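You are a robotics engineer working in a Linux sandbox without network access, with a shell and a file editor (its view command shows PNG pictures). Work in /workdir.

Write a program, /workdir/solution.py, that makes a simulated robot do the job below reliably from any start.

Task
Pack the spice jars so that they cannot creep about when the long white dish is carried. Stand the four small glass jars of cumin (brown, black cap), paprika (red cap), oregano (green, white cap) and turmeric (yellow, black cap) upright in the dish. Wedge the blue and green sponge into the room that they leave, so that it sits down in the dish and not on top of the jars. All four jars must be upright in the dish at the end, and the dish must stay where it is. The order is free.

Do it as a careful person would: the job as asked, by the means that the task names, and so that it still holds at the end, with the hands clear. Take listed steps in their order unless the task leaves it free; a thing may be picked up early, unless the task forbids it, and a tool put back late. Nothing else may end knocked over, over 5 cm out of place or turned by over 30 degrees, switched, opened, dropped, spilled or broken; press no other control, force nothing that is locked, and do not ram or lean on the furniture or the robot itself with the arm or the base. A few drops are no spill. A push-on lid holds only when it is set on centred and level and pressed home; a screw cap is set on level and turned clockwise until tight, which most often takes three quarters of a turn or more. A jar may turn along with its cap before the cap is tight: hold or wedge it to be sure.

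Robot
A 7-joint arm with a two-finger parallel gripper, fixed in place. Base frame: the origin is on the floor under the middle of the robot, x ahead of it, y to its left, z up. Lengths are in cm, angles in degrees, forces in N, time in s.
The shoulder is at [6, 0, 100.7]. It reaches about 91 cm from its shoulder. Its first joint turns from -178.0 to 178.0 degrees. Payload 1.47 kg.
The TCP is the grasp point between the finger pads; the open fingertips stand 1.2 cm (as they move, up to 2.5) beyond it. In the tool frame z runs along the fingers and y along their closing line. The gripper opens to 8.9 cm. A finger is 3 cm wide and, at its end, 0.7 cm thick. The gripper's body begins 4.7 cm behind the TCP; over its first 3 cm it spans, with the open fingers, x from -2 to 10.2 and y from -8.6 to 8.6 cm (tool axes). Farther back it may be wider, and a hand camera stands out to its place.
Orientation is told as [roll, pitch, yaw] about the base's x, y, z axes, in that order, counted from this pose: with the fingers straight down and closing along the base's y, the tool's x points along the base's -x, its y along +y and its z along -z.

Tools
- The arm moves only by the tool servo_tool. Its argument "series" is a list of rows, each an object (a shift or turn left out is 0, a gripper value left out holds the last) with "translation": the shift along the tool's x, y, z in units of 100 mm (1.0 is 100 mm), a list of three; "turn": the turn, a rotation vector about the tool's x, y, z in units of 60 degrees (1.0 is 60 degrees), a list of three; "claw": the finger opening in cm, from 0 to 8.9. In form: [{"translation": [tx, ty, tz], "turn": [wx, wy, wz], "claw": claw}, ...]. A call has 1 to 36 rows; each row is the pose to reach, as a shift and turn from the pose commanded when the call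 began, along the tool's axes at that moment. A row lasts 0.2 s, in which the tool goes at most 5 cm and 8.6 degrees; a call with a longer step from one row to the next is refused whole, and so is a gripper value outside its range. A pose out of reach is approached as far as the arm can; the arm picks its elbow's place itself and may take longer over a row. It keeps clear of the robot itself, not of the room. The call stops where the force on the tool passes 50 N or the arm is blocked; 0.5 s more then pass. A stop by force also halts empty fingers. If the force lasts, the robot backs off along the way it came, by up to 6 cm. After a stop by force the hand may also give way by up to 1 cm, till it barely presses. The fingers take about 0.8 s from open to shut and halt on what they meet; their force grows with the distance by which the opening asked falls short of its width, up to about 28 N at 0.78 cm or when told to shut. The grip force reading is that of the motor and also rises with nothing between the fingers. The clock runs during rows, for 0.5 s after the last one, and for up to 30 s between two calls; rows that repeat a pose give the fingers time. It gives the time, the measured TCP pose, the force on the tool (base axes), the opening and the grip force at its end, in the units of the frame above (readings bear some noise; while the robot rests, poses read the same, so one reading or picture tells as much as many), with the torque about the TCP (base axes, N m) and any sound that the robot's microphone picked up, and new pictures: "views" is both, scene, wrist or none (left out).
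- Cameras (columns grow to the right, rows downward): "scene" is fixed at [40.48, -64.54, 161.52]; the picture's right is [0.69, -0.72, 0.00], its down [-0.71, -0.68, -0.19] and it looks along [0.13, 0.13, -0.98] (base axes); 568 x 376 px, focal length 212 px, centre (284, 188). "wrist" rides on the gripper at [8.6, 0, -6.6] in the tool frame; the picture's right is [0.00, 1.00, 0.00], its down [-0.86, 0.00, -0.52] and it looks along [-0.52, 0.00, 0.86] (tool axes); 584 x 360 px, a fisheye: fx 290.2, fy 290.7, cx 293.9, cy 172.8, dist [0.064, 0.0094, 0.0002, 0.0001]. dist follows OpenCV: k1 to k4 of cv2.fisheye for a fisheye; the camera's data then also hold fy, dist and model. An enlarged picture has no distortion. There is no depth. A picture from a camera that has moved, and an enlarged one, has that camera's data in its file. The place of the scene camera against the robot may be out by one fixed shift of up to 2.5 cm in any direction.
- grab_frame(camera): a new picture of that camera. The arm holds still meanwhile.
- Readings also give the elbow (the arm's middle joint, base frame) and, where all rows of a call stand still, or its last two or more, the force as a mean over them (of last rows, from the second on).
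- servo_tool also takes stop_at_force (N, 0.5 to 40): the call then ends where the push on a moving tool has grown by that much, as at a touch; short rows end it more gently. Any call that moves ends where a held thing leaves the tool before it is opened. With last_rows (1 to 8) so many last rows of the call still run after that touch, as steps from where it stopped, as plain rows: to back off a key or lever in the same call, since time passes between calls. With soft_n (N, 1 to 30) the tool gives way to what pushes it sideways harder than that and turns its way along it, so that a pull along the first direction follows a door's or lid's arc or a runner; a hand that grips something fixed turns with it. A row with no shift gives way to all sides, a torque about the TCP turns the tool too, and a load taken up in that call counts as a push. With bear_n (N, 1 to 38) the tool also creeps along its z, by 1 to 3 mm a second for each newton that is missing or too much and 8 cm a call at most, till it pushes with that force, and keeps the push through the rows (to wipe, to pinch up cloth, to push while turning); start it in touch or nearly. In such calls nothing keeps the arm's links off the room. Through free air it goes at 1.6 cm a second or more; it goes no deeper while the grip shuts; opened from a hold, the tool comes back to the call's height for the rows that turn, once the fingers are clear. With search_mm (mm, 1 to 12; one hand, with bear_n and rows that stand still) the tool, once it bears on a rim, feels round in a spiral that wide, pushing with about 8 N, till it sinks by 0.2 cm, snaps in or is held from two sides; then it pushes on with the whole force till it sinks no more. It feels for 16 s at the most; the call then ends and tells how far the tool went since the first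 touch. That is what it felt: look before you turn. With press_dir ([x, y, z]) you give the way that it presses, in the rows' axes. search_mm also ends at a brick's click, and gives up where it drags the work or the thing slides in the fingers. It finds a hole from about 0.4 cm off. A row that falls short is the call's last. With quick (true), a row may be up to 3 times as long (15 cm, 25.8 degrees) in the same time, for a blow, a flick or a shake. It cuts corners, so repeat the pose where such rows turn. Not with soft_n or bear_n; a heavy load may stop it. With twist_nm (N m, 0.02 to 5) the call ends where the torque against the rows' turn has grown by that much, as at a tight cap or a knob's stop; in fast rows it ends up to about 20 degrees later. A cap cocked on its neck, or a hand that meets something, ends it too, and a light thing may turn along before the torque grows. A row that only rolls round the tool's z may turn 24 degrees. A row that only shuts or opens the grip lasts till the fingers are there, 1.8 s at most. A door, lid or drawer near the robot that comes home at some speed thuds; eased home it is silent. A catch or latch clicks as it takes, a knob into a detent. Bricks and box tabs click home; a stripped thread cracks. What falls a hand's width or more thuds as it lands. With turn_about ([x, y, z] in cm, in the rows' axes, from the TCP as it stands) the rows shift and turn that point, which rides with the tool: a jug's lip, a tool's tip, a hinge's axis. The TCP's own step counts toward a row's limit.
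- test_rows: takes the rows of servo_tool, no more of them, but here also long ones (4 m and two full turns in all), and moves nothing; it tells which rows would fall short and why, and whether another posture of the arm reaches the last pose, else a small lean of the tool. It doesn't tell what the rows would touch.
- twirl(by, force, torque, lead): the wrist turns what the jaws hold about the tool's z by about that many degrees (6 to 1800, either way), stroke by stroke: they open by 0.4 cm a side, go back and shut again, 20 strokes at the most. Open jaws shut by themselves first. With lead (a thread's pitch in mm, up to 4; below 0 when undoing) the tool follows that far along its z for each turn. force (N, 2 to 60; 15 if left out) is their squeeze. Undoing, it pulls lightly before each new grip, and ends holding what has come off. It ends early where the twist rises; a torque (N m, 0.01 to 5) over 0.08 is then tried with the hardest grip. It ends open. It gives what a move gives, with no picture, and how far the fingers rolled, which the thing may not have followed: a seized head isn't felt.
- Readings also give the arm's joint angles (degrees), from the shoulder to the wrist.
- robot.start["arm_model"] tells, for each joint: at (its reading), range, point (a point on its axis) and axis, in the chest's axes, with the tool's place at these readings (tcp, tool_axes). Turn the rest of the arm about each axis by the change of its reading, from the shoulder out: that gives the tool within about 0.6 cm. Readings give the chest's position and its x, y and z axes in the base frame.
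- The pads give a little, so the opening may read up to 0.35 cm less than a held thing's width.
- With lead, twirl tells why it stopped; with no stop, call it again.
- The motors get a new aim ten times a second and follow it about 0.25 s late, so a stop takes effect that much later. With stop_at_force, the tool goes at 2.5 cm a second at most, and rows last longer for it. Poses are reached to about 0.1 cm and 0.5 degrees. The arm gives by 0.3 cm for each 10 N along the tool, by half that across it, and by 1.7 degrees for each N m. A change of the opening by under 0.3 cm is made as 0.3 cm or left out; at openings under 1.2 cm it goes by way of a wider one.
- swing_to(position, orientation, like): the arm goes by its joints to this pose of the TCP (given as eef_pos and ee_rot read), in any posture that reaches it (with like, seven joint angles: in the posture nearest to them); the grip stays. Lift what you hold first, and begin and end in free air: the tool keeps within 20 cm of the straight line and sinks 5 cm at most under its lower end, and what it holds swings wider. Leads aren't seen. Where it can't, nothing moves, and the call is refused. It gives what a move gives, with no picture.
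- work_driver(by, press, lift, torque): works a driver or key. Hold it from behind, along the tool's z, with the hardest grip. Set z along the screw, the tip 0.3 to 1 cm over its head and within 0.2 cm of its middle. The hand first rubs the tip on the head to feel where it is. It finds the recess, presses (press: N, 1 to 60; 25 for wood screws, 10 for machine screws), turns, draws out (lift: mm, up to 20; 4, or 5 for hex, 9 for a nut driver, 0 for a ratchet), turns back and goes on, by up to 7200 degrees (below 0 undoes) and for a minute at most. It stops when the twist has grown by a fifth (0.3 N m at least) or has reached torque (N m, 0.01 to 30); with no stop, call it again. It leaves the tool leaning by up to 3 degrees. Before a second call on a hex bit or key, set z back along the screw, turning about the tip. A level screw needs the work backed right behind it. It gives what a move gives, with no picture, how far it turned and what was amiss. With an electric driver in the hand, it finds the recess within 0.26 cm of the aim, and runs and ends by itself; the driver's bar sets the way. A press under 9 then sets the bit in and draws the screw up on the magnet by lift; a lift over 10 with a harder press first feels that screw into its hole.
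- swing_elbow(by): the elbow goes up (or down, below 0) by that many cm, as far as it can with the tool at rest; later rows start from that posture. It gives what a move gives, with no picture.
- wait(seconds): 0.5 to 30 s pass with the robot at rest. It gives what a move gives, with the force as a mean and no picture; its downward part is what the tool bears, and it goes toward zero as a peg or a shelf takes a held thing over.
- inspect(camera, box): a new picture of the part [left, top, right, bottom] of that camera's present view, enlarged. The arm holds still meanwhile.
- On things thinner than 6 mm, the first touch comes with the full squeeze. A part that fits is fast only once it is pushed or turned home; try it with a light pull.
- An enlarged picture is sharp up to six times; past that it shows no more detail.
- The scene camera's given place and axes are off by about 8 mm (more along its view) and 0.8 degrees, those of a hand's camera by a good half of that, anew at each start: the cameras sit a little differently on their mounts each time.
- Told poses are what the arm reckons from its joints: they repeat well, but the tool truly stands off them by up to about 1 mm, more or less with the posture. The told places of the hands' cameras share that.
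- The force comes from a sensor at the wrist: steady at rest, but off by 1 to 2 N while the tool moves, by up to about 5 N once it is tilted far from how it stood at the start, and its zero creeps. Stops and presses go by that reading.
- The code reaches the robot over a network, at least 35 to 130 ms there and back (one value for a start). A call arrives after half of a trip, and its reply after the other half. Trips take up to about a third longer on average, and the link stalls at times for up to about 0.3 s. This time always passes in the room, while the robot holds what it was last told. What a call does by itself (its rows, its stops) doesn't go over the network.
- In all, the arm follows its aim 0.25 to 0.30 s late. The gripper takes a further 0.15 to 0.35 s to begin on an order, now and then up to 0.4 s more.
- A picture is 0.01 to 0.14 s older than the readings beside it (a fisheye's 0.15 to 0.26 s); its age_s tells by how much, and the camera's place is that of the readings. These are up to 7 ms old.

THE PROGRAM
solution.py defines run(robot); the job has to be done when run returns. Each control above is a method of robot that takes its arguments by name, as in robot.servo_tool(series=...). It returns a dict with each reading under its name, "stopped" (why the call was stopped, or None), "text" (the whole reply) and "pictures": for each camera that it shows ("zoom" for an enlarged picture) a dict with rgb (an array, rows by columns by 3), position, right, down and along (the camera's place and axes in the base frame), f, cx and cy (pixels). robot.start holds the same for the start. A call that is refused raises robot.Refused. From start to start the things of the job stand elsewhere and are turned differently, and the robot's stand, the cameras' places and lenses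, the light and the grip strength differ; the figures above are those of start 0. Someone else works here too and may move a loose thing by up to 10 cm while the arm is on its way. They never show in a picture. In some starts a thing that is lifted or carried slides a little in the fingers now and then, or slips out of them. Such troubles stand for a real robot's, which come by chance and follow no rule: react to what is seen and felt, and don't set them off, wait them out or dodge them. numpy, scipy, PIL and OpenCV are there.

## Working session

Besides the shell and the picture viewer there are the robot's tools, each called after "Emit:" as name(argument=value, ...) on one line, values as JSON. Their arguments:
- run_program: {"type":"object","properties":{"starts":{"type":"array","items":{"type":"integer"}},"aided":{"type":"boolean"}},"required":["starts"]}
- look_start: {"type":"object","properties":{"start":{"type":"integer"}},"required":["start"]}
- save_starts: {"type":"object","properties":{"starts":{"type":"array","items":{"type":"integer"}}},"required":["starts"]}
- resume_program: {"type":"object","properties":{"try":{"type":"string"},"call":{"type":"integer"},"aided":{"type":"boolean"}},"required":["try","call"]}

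Start 0 reads:
clock: 0.0
eef_pos: [37.56, -11.05, 114.13]
ee_rot: [0.0, 0.0, 0.0]
ft_force: [0.0, 0.0, 0.0]
ft_torque: [0.0, 0.0, 0.0]
finger_gap: 8.87
finger_force: 0.1
joint angles: [-86.1, -40.8, 40.6, 111.2, 25.6, 100.9, 132.1]
elbow: [8.3, 16.3, 125.49]
chest position: [-0.0, -0.01, 100.7]
chest axes: [[1.0, 0.0002, 0.0], [-0.0002, 1.0, 0.0], [0.0, 0.0, 1.0]]
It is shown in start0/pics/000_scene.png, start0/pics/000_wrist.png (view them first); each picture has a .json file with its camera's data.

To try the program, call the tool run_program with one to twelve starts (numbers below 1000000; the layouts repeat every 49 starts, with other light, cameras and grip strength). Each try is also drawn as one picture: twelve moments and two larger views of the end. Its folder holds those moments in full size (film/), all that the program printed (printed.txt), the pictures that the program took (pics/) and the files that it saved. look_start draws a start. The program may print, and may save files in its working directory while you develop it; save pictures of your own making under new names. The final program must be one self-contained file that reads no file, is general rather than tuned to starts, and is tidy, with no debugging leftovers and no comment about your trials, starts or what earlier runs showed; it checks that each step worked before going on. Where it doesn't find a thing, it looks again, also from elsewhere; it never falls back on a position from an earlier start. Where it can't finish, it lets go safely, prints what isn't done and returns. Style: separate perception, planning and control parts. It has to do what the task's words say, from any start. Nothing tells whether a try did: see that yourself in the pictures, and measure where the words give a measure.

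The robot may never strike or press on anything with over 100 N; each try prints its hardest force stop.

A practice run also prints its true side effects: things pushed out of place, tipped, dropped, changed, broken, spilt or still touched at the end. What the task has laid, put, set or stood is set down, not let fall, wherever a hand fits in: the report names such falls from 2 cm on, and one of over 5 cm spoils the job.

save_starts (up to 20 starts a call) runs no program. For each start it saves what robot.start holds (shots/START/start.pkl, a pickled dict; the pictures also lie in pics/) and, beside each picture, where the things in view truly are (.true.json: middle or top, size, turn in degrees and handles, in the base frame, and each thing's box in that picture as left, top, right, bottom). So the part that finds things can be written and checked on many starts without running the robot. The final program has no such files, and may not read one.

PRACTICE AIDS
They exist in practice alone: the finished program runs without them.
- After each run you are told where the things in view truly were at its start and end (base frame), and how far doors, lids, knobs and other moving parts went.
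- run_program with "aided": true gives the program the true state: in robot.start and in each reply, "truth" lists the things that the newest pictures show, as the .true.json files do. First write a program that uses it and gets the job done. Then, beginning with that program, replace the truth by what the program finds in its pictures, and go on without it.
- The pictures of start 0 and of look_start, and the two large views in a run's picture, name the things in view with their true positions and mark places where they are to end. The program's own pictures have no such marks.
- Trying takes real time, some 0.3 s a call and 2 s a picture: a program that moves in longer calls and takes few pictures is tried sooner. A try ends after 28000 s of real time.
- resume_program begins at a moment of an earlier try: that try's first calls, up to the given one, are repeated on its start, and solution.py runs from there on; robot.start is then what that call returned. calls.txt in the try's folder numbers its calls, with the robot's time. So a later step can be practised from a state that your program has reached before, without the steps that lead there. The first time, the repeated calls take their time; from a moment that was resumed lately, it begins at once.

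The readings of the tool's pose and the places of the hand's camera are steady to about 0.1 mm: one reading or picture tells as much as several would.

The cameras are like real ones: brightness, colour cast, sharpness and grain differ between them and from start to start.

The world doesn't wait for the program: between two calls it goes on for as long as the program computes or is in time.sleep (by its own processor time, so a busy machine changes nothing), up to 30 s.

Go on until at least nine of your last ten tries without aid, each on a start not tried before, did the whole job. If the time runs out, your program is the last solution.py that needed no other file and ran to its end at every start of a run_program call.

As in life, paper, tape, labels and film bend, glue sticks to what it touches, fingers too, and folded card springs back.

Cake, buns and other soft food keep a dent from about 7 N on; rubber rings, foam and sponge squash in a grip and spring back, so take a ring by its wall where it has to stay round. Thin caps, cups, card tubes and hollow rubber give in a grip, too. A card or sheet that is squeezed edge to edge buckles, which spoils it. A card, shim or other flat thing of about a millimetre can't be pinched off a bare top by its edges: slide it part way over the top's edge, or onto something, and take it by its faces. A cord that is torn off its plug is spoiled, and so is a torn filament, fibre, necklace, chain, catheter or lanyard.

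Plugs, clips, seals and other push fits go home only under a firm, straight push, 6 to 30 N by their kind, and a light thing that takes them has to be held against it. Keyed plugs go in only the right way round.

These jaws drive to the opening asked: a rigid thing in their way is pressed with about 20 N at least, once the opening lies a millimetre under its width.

```bash
cd /workdir; ls -laR . | head -50; cat start0/pics/*.json; nproc; python3 -c "import cv2, scipy, numpy; print(cv2.__version__, scipy.__version__, numpy.__version__)"
```

```text
.:
total 16
drwxr-xr-x  4 agent agent 4096 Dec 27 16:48 .
drwxr-xr-x 22 root  root  4096 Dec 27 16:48 ..
drwxr-xr-x  2 agent agent 4096 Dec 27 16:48 pics
drwxr-xr-x  3 agent agent 4096 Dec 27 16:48 start0

./pics:
total 8
drwxr-xr-x 2 agent agent 4096 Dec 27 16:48 .
drwxr-xr-x 4 agent agent 4096 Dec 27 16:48 ..

./start0:
total 12
drwxr-xr-x 3 agent agent 4096 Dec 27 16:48 .
drwxr-xr-x 4 agent agent 4096 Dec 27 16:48 ..
drwxr-xr-x 2 agent agent 4096 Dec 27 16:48 pics

./start0/pics:
total 708
drwxr-xr-x 2 agent agent   4096 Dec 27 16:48 .
drwxr-xr-x 3 agent agent   4096 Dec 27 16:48 ..
-rw-r--r-- 1 agent agent    197 Jan  1  1970 000_scene.json
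-rw-r--r-- 1 agent agent 359366 Jan  1  1970 000_scene.png
-rw-r--r-- 1 agent agent    267 Jan  1  1970 000_wrist.json
-rw-r--r-- 1 agent agent 346609 Jan  1  1970 000_wrist.png
{"position": [40.48, -64.54, 161.52], "right": [0.6906, -0.7232, 0.0], "down": [-0.7106, -0.6786, -0.1856], "along": [0.1342, 0.1282, -0.9826], "f": 212.0, "cx": 284.0, "cy": 188.0, "age_s": 0.034}{"position": [28.99, -11.06, 120.69], "right": [-0.0002, 1.0, -0.0001], "down": [0.8566, 0.0001, 0.5159], "along": [0.5159, -0.0, -0.8566], "f": 290.2, "cx": 293.9, "cy": 172.8, "fy": 290.7, "dist": [0.064, 0.0094, 0.0002, 0.0001], "model": "fisheye", "age_s": 0.222}2
4.12.0 1.16.1 2.3.5
```

View /workdir/start0/pics/000_scene.png

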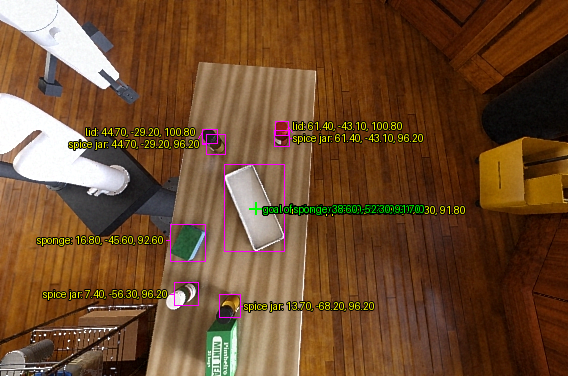

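View /workdir/start0/pics/000_wrist.png

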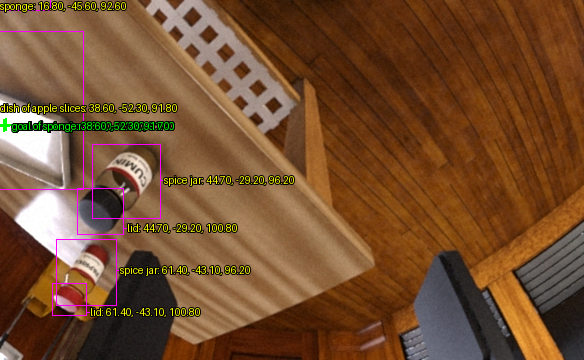

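Emit:
save_starts(starts=[0,1,2,3,4,5,6,7,8,9,10,11,12,13,14,15,16,17,18,19])

```text
shots/0: start.pkl, pics/000_scene.true.json, pics/000_wrist.true.json
shots/1: start.pkl, pics/000_scene.true.json, pics/000_wrist.true.json
shots/2: start.pkl, pics/000_scene.true.json, pics/000_wrist.true.json
shots/3: start.pkl, pics/000_scene.true.json, pics/000_wrist.true.json
shots/4: start.pkl, pics/000_scene.true.json, pics/000_wrist.true.json
shots/5: start.pkl, pics/000_scene.true.json, pics/000_wrist.true.json
shots/6: start.pkl, pics/000_scene.true.json, pics/000_wrist.true.json
shots/7: start.pkl, pics/000_scene.true.json, pics/000_wrist.true.json
shots/8: start.pkl, pics/000_scene.true.json, pics/000_wrist.true.json
shots/9: start.pkl, pics/000_scene.true.json, pics/000_wrist.true.json
shots/10: start.pkl, pics/000_scene.true.json, pics/000_wrist.true.json
shots/11: start.pkl, pics/000_scene.true.json, pics/000_wrist.true.json
shots/12: start.pkl, pics/000_scene.true.json, pics/000_wrist.true.json
shots/13: start.pkl, pics/000_scene.true.json, pics/000_wrist.true.json
shots/14: start.pkl, pics/000_scene.true.json, pics/000_wrist.true.json
shots/15: start.pkl, pics/000_scene.true.json, pics/000_wrist.true.json
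shots/16: start.pkl, pics/000_scene.true.json, pics/000_wrist.true.json
shots/17: start.pkl, pics/000_scene.true.json, pics/000_wrist.true.json
shots/18: start.pkl, pics/000_scene.true.json, pics/000_wrist.true.json
shots/19: start.pkl, pics/000_scene.true.json, pics/000_wrist.true.json
```

```bash
cd /workdir; ls -R shots/0; cat shots/0/pics/000_scene.true.json; echo; python3 -c "
import pickle
s=pickle.load(open('shots/0/start.pkl','rb'))
for k,v in s.items():
    if k=='pictures':
        for c,p in v.items(): print(c,{a:(b if a!='rgb' else b.shape) for a,b in p.items()})
    else: print(k,v)
"
```

```text
shots/0:
pics
start.pkl

shots/0/pics:
000_scene.json
000_scene.png
000_scene.true.json
000_wrist.json
000_wrist.png
000_wrist.true.json
{"time_s": 0.0, "things": [{"name": "spice jar", "centre": [61.4, -43.1, 96.2], "size": [4.6, 4.6, 10.3], "yaw": -127.0, "tilt": 0, "foot_top_z": [91.0, 101.3], "box": [274, 130, 289, 146]}, {"name": "slice dish", "top": [38.6, -52.3, 91.4], "size": [25.7, 9.7], "yaw": 68.0}, {"name": "spice jar", "centre": [13.7, -68.2, 96.2], "size": [4.6, 4.6, 10.3], "yaw": -44.0, "tilt": 0, "foot_top_z": [91.0, 101.3], "box": [219, 294, 240, 317]}, {"name": "spice jar", "centre": [44.7, -29.2, 96.2], "size": [4.6, 4.6, 10.3], "yaw": -135.0, "tilt": 0, "foot_top_z": [91.0, 101.3], "box": [206, 134, 225, 154]}, {"name": "spice jar", "centre": [7.4, -56.3, 96.2], "size": [4.6, 4.6, 10.3], "yaw": 51.0, "tilt": 0, "foot_top_z": [91.0, 101.3], "box": [174, 282, 198, 305]}, {"name": "sponge", "centre": [16.8, -45.6, 92.6], "corners": [[22.0, -46.9, 91.3], [20.0, -41.3, 92.7], [11.5, -44.3, 93.9], [13.6, -49.9, 92.7]], "top_z": 94.2, "box": [170, 224, 205, 261]}, {"name": "dish of apple slices", "centre": [38.6, -52.3, 91.8], "size": [26.5, 10.5, 1.6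], "yaw": 68.0, "tilt": 0, "foot_top_z": [91.0, 92.6], "box": [224, 164, 284, 251]}, {"name": "lid", "centre": [44.7, -29.2, 100.8], "size": [3.9, 3.9, 1.8], "yaw": -135.0, "tilt": 0, "foot_top_z": [99.9, 101.7], "box": [202, 129, 217, 143]}, {"name": "lid", "centre": [61.4, -43.1, 100.8], "size": [3.9, 3.9, 1.8], "yaw": -127.0, "tilt": 0, "foot_top_z": [99.9, 101.7], "box": [275, 121, 288, 135]}]}
stopped None
text clock: 0.0
eef_pos: [37.56, -11.05, 114.13]
ee_rot: [0.0, 0.0, 0.0]
ft_force: [0.0, 0.0, 0.0]
ft_torque: [0.0, 0.0, 0.0]
finger_gap: 8.87
finger_force: 0.1
joint angles: [-86.1, -40.8, 40.6, 111.2, 25.6, 100.9, 132.1]
elbow: [8.3, 16.3, 125.49]
chest position: [-0.0, -0.01, 100.7]
chest axes: [[1.0, 0.0002, 0.0], [-0.0002, 1.0, 0.0], [0.0, 0.0, 1.0]]
clock 0.0
eef_pos [37.56, -11.05, 114.13]
ee_rot [0.0, 0.0, 0.0]
ft_force [0.0, 0.0, 0.0]
ft_torque [0.0, 0.0, 0.0]
finger_gap 8.87
finger_force 0.1
joint angles [-86.1, -40.8, 40.6, 111.2, 25.6, 100.9, 132.1]
elbow [8.3, 16.3, 125.49]
chest position [-0.0, -0.01, 100.7]
chest axes [[1.0, 0.0002, 0.0], [-0.0002, 1.0, 0.0], [0.0, 0.0, 1.0]]
scene {'position': array([ 40.48, -64.54, 161.52]), 'right': array([ 0.6906, -0.7232,  0.    ]), 'down': array([-0.7106, -0.6786, -0.1856]), 'along': array([ 0.1342,  0.1282, -0.9826]), 'f': 212.0, 'cx': 284.0, 'cy': 188.0, 'age_s': 0.034, 'rgb': (376, 568, 3)}
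wrist {'position': array([ 28.99, -11.06, 120.69]), 'right': array([-2.e-04,  1.e+00, -1.e-04]), 'down': array([8.566e-01, 1.000e-04, 5.159e-01]), 'along': array([ 0.5159, -0.    , -0.8566]), 'f': 290.2, 'cx': 293.9, 'cy': 172.8, 'fy': 290.7, 'dist': array([0.064 , 0.0094, 0.0002, 0.0001]), 'model': 'fisheye', 'age_s': 0.222, 'rgb': (360, 584, 3)}
arm_model {'at': [-86.09, -40.77, 40.62, 111.18, 25.64, 100.87, 132.1], 'range': [[-175.0, 175.0], [-116.0, 118.0], [-175.0, 175.0], [-3.0, 181.0], [-175.0, 175.0], [-95.0, 178.0], [-175.0, 175.0]], 'point': [[6.0, 0.0, 0.0], [6.0, 0.0, 0.0], [4.7, 19.09, 22.19], [8.31, 16.31, 24.79], [32.46, -5.43, 38.11], [32.46, -5.43, 38.11], [37.56, -11.07, 28.41]], 'axis': [[0.0, 0.0, 1.0], [0.9977, 0.0681, 0.0], [-0.0445, 0.6514, 0.7574], [0.7237, 0.5436, -0.4251], [0.6582, -0.7288, 0.1886], [0.7421, 0.6702, 0.0], [0.0, -0.0001, -1.0]], 'slides': [False, False, False, False, False, False, False], 'tcp': [37.56, -11.07, 13.43], 'tool_axes': [[-1.0, 0.0002, 0.0], [0.0002, 1.0, -0.0001], [0.0, -0.0001, -1.0]]}
```

Emit:
save_starts(starts=[20,21,22,23,24,25,26,27,28,29,30,31,32,33,34,35,36,37,38,39])

```text
shots/20: start.pkl, pics/000_scene.true.json, pics/000_wrist.true.json
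shots/21: start.pkl, pics/000_scene.true.json, pics/000_wrist.true.json
shots/22: start.pkl, pics/000_scene.true.json, pics/000_wrist.true.json
shots/23: start.pkl, pics/000_scene.true.json, pics/000_wrist.true.json
shots/24: start.pkl, pics/000_scene.true.json, pics/000_wrist.true.json
shots/25: start.pkl, pics/000_scene.true.json, pics/000_wrist.true.json
shots/26: start.pkl, pics/000_scene.true.json, pics/000_wrist.true.json
shots/27: start.pkl, pics/000_scene.true.json, pics/000_wrist.true.json
shots/28: start.pkl, pics/000_scene.true.json, pics/000_wrist.true.json
shots/29: start.pkl, pics/000_scene.true.json, pics/000_wrist.true.json
shots/30: start.pkl, pics/000_scene.true.json, pics/000_wrist.true.json
shots/31: start.pkl, pics/000_scene.true.json, pics/000_wrist.true.json
start 32: the simulator could not run this start; take another
shots/33: start.pkl, pics/000_scene.true.json, pics/000_wrist.true.json
shots/34: start.pkl, pics/000_scene.true.json, pics/000_wrist.true.json
shots/35: start.pkl, pics/000_scene.true.json, pics/000_wrist.true.json
shots/36: start.pkl, pics/000_scene.true.json, pics/000_wrist.true.json
shots/37: start.pkl, pics/000_scene.true.json, pics/000_wrist.true.json
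shots/38: start.pkl, pics/000_scene.true.json, pics/000_wrist.true.json
shots/39: start.pkl, pics/000_scene.true.json, pics/000_wrist.true.json
```

```bash
cd /workdir; mkdir -p tmp; cat > tmp/sheet.py <<'E'
import pickle,sys,glob,os,json
import numpy as np, cv2
ids=sorted(int(d) for d in os.listdir('shots') if os.path.exists(f'shots/{d}/start.pkl'))
for k in range(0,len(ids),12):
    ims=[]
    for i in ids[k:k+12]:
        s=pickle.load(open(f'shots/{i}/start.pkl','rb'))
        im=s['pictures']['scene']['rgb'][:,:,::-1].copy()
        im=cv2.resize(im,(568,376))
        cv2.putText(im,str(i),(5,25),0,0.9,(0,255,255),2)
        ims.append(im)
    while len(ims)<12: ims.append(np.zeros_like(ims[0]))
    cv2.imwrite(f'tmp/sheet{k//12}.png',np.vstack([np.hstack(ims[r*3:r*3+3]) for r in range(4)]))
for i in ids:
    s=pickle.load(open(f'shots/{i}/start.pkl','rb'))
    t=json.load(open(f'shots/{i}/pics/000_scene.true.json'))['things']
    c=s['pictures']['scene']
    print(i,s['eef_pos'],s['ee_rot'],c['position'],c['along'],c['f'],c['rgb'].shape)
    for x in t:
        if x['name']=='lid': continue
        print('    ',x['name'],x.get('centre',x.get('top')),x.get('size'),x.get('yaw'),x.get('foot_top_z'),x.get('corners',''),x.get('top_z',''))
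E
python3 tmp/sheet.py > tmp/all.txt; head -100 tmp/all.txt
```

```text
0 [37.56, -11.05, 114.13] [0.0, 0.0, 0.0] [ 40.48 -64.54 161.52] [ 0.1342  0.1282 -0.9826] 212.0 (376, 568, 3)
     spice jar [61.4, -43.1, 96.2] [4.6, 4.6, 10.3] -127.0 [91.0, 101.3]  
     slice dish [38.6, -52.3, 91.4] [25.7, 9.7] 68.0 None  
     spice jar [13.7, -68.2, 96.2] [4.6, 4.6, 10.3] -44.0 [91.0, 101.3]  
     spice jar [44.7, -29.2, 96.2] [4.6, 4.6, 10.3] -135.0 [91.0, 101.3]  
     spice jar [7.4, -56.3, 96.2] [4.6, 4.6, 10.3] 51.0 [91.0, 101.3]  
     sponge [16.8, -45.6, 92.6] None None None [[22.0, -46.9, 91.3], [20.0, -41.3, 92.7], [11.5, -44.3, 93.9], [13.6, -49.9, 92.7]] 94.2
     dish of apple slices [38.6, -52.3, 91.8] [26.5, 10.5, 1.6] 68.0 [91.0, 92.6]  
1 [33.9, 24.06, 115.22] [0.0, 0.0, 0.1] [ 41.66  63.5  146.26] [ 0.4693 -0.4237 -0.7748] 237.5 (376, 568, 3)
     spice jar [42.3, 56.0, 96.2] [4.6, 4.6, 10.3] -135.0 [91.0, 101.3]  
     slice dish [59.9, 30.8, 91.4] [25.7, 9.7] 80.0 None  
     spice jar [66.3, 7.7, 96.2] [4.6, 4.6, 10.3] 138.0 [91.0, 101.3]  
     spice jar [34.2, 35.5, 96.2] [4.6, 4.6, 10.3] -45.0 [91.0, 101.3]  
     spice jar [53.5, 10.6, 96.2] [4.6, 4.6, 10.3] -132.0 [91.0, 101.3]  
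     sponge [37.0, 21.9, 92.6] None None None [[40.4, 26.2, 93.9], [34.4, 26.6, 92.7], [33.7, 17.7, 91.3], [39.7, 17.2, 92.7]] 94.2
     dish of apple slices [59.9, 30.8, 91.8] [26.5, 10.5, 1.6] 80.0 [91.0, 92.6]  
2 [19.88, 33.61, 115.91] [0.0, 0.0, 0.0] [ 40.27  62.94 146.13] [ 0.0766 -0.5807 -0.8105] 240.1 (376, 568, 3)
     spice jar [64.7, 44.9, 96.2] [4.6, 4.6, 10.3] -136.0 [91.0, 101.3]  
     slice dish [74.6, 29.9, 91.4] [25.7, 9.7] 50.0 None  
     spice jar [83.7, 12.2, 96.2] [4.6, 4.6, 10.3] 43.0 [91.0, 101.3]  
     spice jar [45.4, 47.7, 96.2] [4.6, 4.6, 10.3] 49.0 [91.0, 101.3]  
     spice jar [74.0, 0.4, 96.2] [4.6, 4.6, 10.3] 48.0 [91.0, 101.3]  
     sponge [62.4, 10.2, 92.6] None None None [[64.4, 15.2, 93.9], [58.6, 14.0, 91.3], [60.3, 5.2, 91.3], [66.2, 6.4, 92.7]] 94.2
     dish of apple slices [74.6, 29.9, 91.8] [26.5, 10.5, 1.6] 50.0 [91.0, 92.6]  
3 [37.45, 7.94, 120.05] [0.0, 0.0, 0.0] [ 38.62 -62.65 146.74] [-0.3904  0.6642 -0.6375] 206.3 (376, 568, 3)
     spice jar [62.6, 4.4, 96.2] [4.6, 4.6, 10.3] -174.0 [91.0, 101.3]  
     slice dish [63.3, -16.7, 91.4] [25.7, 9.7] 63.0 None  
     spice jar [51.3, -40.8, 96.2] [4.6, 4.6, 10.3] 83.0 [91.0, 101.3]  
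     spice jar [45.8, 9.8, 96.2] [4.6, 4.6, 10.3] -2.0 [91.0, 101.3]  
     spice jar [37.4, -35.0, 96.2] [4.6, 4.6, 10.3] 89.0 [91.0, 101.3]  
     sponge [46.2, -21.7, 92.6] None None None [[50.8, -24.5, 91.3], [47.0, -16.4, 91.3], [41.6, -18.9, 91.3], [45.4, -27.0, 92.7]] 94.2
     dish of apple slices [63.3, -16.7, 91.8] [26.5, 10.5, 1.6] 63.0 [91.0, 92.6]  
4 [37.97, 9.85, 116.9] [0.2, -0.1, 0.0] [ 24.02  48.96 146.28] [ 0.5693 -0.2939 -0.7678] 242.1 (376, 568, 3)
     spice jar [53.0, 46.0, 96.2] [4.6, 4.6, 10.3] -37.0 [91.0, 101.3]  
     slice dish [53.2, 26.1, 91.4] [25.7, 9.7] -39.0 None  
     spice jar [80.9, 3.4, 96.2] [4.6, 4.6, 10.3] 136.0 [91.0, 101.3]  
     spice jar [33.5, 34.9, 96.2] [4.6, 4.6, 10.3] -45.0 [91.0, 101.3]  
     spice jar [54.3, 1.6, 96.2] [4.6, 4.6, 10.3] -48.0 [91.0, 101.3]  
     sponge [49.0, 10.6, 92.6] None None None [[54.4, 10.1, 91.3], [47.4, 15.7, 93.9], [43.6, 11.0, 91.3], [50.6, 5.4, 91.3]] 94.2
     dish of apple slices [53.2, 26.1, 91.8] [26.5, 10.5, 1.6] -39.0 [91.0, 92.6]  
5 [19.3, 37.47, 118.39] [0.0, 0.0, 0.0] [ 40.19  48.88 161.65] [ 0.0557 -0.315  -0.9475] 288.7 (376, 568, 3)
     spice jar [52.3, 49.4, 96.2] [4.6, 4.6, 10.3] -131.0 [91.0, 101.3]  
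     slice dish [61.2, 29.9, 91.4] [25.7, 9.7] 129.0 None  
     spice jar [85.8, 12.6, 96.2] [4.6, 4.6, 10.3] 134.0 [91.0, 101.3]  
     spice jar [37.6, 43.7, 96.2] [4.6, 4.6, 10.3] 137.0 [91.0, 101.3]  
     spice jar [66.9, 10.6, 96.2] [4.6, 4.6, 10.3] 129.0 [91.0, 101.3]  
     sponge [50.3, 19.8, 92.6] None None None [[55.3, 21.9, 91.3], [46.5, 23.5, 91.3], [45.4, 17.6, 92.7], [54.2, 16.1, 93.9]] 94.2
     dish of apple slices [61.2, 29.9, 91.8] [26.5, 10.5, 1.6] 129.0 [91.0, 92.6]  
6 [31.3, 34.04, 121.36] [0.0, -0.1, 0.0] [  7.89 -63.95 147.25] [ 0.8159  0.2975 -0.4958] 190.3 (376, 568, 3)
     spice jar [43.5, 44.8, 96.2] [4.6, 4.6, 10.3] -48.0 [91.0, 101.3]  
     slice dish [48.4, 21.7, 91.4] [25.7, 9.7] -129.0 None  
     spice jar [76.3, 4.9, 96.2] [4.6, 4.6, 10.3] -143.0 [91.0, 101.3]  
     spice jar [41.8, 30.3, 96.2] [4.6, 4.6, 10.3] 133.0 [91.0, 101.3]  
     spice jar [67.7, 0.0, 96.2] [4.6, 4.6, 10.3] -45.0 [91.0, 101.3]  
     sponge [54.7, 7.1, 92.6] None None None [[60.1, 7.2, 91.3], [52.6, 12.0, 91.3], [49.3, 7.0, 91.3], [56.9, 2.2, 92.7]] 94.2
     dish of apple slices [48.4, 21.7, 91.8] [26.5, 10.5, 1.6] -129.0 [91.0, 92.6]  
7 [21.53, 34.27, 118.31] [0.0, 0.1, 0.1] [  6.6  -62.38 163.24] [ 0.4523  0.7398 -0.4981] 240.9 (376, 568, 3)
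     spice jar [27.8, 40.6, 96.2] [4.6, 4.6, 10.3] -127.0 [91.0, 101.3]  
     slice dish [50.6, 19.7, 91.4] [25.7, 9.7] 158.0 None  
     spice jar [61.5, -1.3, 96.2] [4.6, 4.6, 10.3] -45.0 [91.0, 101.3]  
     spice jar [22.1, 23.5, 96.2] [4.6, 4.6, 10.3] -45.0 [91.0, 101.3]  
     spice jar [53.9, -11.4, 96.2] [4.6, 4.6, 10.3] 49.0 [91.0, 101.3]  
     sponge [32.8, 12.4, 92.6] None None None [[37.7, 14.6, 91.3], [32.7, 17.8, 91.3], [27.8, 10.3, 92.7], [32.9, 7.1, 91.3]] 94.2
     dish of apple slices [50.6, 19.7, 91.8] [26.5, 10.5, 1.6] 158.0 [91.0, 92.6]  
8 [15.75, 35.83, 123.74] [0.2, -0.1, -0.1] [  5.19  62.74 146.28] [ 0.0531 -0.6365 -0.7694] 242.6 (376, 568, 3)
     spice jar [32.5, 54.8, 96.2] [4.6, 4.6, 10.3] -137.0 [91.0, 101.3]  
     slice dish [48.0, 32.0, 91.4] [25.7, 9.7] 41.0 None  
     spice jar [63.3, 12.8, 96.2] [4.6, 4.6, 10.3] 43.0 [91.0, 101.3]  
     spice jar [22.8, 36.8, 96.2] [4.6, 4.6, 10.3] -139.0 [91.0, 101.3]  
     spice jar [44.2, 1.2, 96.2] [4.6, 4.6, 10.3] -42.0 [91.0, 101.3]  
     sponge [22.8, 24.4, 92.6] None None None [[28.2, 24.2, 91.3], [20.9, 29.4, 91.3], [17.5, 24.6, 93.9], [24.7, 19.4, 92.7]] 94.2
     dish of apple slices [48.0, 32.0, 91.8] [26.5, 10.5, 1.6] 41.0 [91.0, 92.6]  
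9 [35.03, 9.8, 122.05] [-0.1, 0.0, 0.0] [  5.28  62.64 162.38] [ 0.0769 -0.6661 -0.7419] 216.7 (376, 568, 3)
     spice jar [48.5, 54.7, 96.2] [4.6, 4.6, 10.3] -45.0 [91.0, 101.3]  
     slice dish [63.1, 41.5, 91.4] [25.7, 9.7] 63.0 None  
     spice jar [71.6, 15.4, 96.2] [4.6, 4.6, 10.3] -136.0 [91.0, 101.3]  
     spice jar [32.5, 40.9, 96.2] [4.6, 4.6, 10.3] -52.0 [91.0, 101.3]  
     spice jar [56.8, 7.6, 96.2] [4.6, 4.6, 10.3] -130.0 [91.0, 101.3]  
     sponge [46.7, 27.1, 92.6] None None None [[52.0, 28.0, 91.3], [43.9, 31.7, 93.9], [41.4, 26.2, 91.3], [49.6, 22.5, 91.3]] 94.2
     dish of apple slices [63.1, 41.5, 91.8] [26.5, 10.5, 1.6] 63.0 [91.0, 92.6]  
10 [37.95, 26.51, 121.78] [0.0, 0.0, 0.0] [  7.59 -49.15 146.74] [ 0.7319  0.2392 -0.638 ] 218.2 (376, 568, 3)
     spice jar [43.7, 51.4, 96.2] [4.6, 4.6, 10.3] -137.0 [91.0, 101.3]  
     slice dish [48.7, 38.3, 91.4] [25.7, 9.7] -144.0 None  
     spice jar [65.5, 9.9, 96.2] [4.6, 4.6, 10.3] 136.0 [91.0, 101.3]  
     spice jar [29.4, 30.8, 96.2] [4.6, 4.6, 10.3] -45.0 [91.0, 101.3]  
     spice jar [53.2, 4.4, 96.2] [4.6, 4.6, 10.3] 129.0 [91.0, 101.3]  
     sponge [36.6, 13.0, 92.6] None None None [[38.8, 17.8, 93.9], [32.9, 16.9, 91.3], [34.3, 8.1, 91.3], [40.2, 9.0, 91.3]] 94.2
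     dish of apple slices [48.7, 38.3, 91.8] [26.5, 10.5, 1.6] -144.0 [91.0, 92.6]  
11 [32.03, 28.78, 116.59] [0.1, -0.1, 0.1] [ 41.27  48.36 146.12] [ 0.3583 -0.46   -0.8124] 235.6 (376, 568, 3)
     spice jar [74.0, 7.8, 96.2] [4.6, 4.6, 10.3] 92.0 [91.0, 101.3]  
     slice dish [52.6, 5.8, 91.4] [25.7, 9.7] -173.0 None  
     spice jar [65.9, -29.4, 96.2] [4.6, 4.6, 10.3] -90.0 [91.0, 101.3]  
     spice jar [53.3, 21.6, 96.2] [4.6, 4.6, 10.3] -93.0 [91.0, 101.3]  
     spice jar [51.2, -23.2, 96.2] [4.6, 4.6, 10.3] -91.0 [91.0, 101.3]  
     sponge [46.9, -12.5, 92.6] None None None [[52.0, -14.2, 92.7], [46.5, -7.1, 93.9], [41.8, -10.8, 91.3], [47.3, -17.9, 91.3]] 94.2
     dish of apple slices [52.6, 5.8, 91.8] [26.5, 10.5, 1.6] -173.0 [91.0, 92.6]  
12 [39.1, -2.94, 121.04] [0.5, 0.0, 0.4] [ 24.19  63.24 146.83] [ 0.6167 -0.4959 -0.6114] 267.2 (376, 568, 3)
     spice jar [47.3, 36.0, 96.2] [4.6, 4.6, 10.3] 128.0 [91.0, 101.3]  
     slice dish [59.0, 17.3, 91.4] [25.7, 9.7] 160.0 None  
     spice jar [81.9, -3.6, 96.2] [4.6, 4.6, 10.3] 132.0 [91.0, 101.3]  
```

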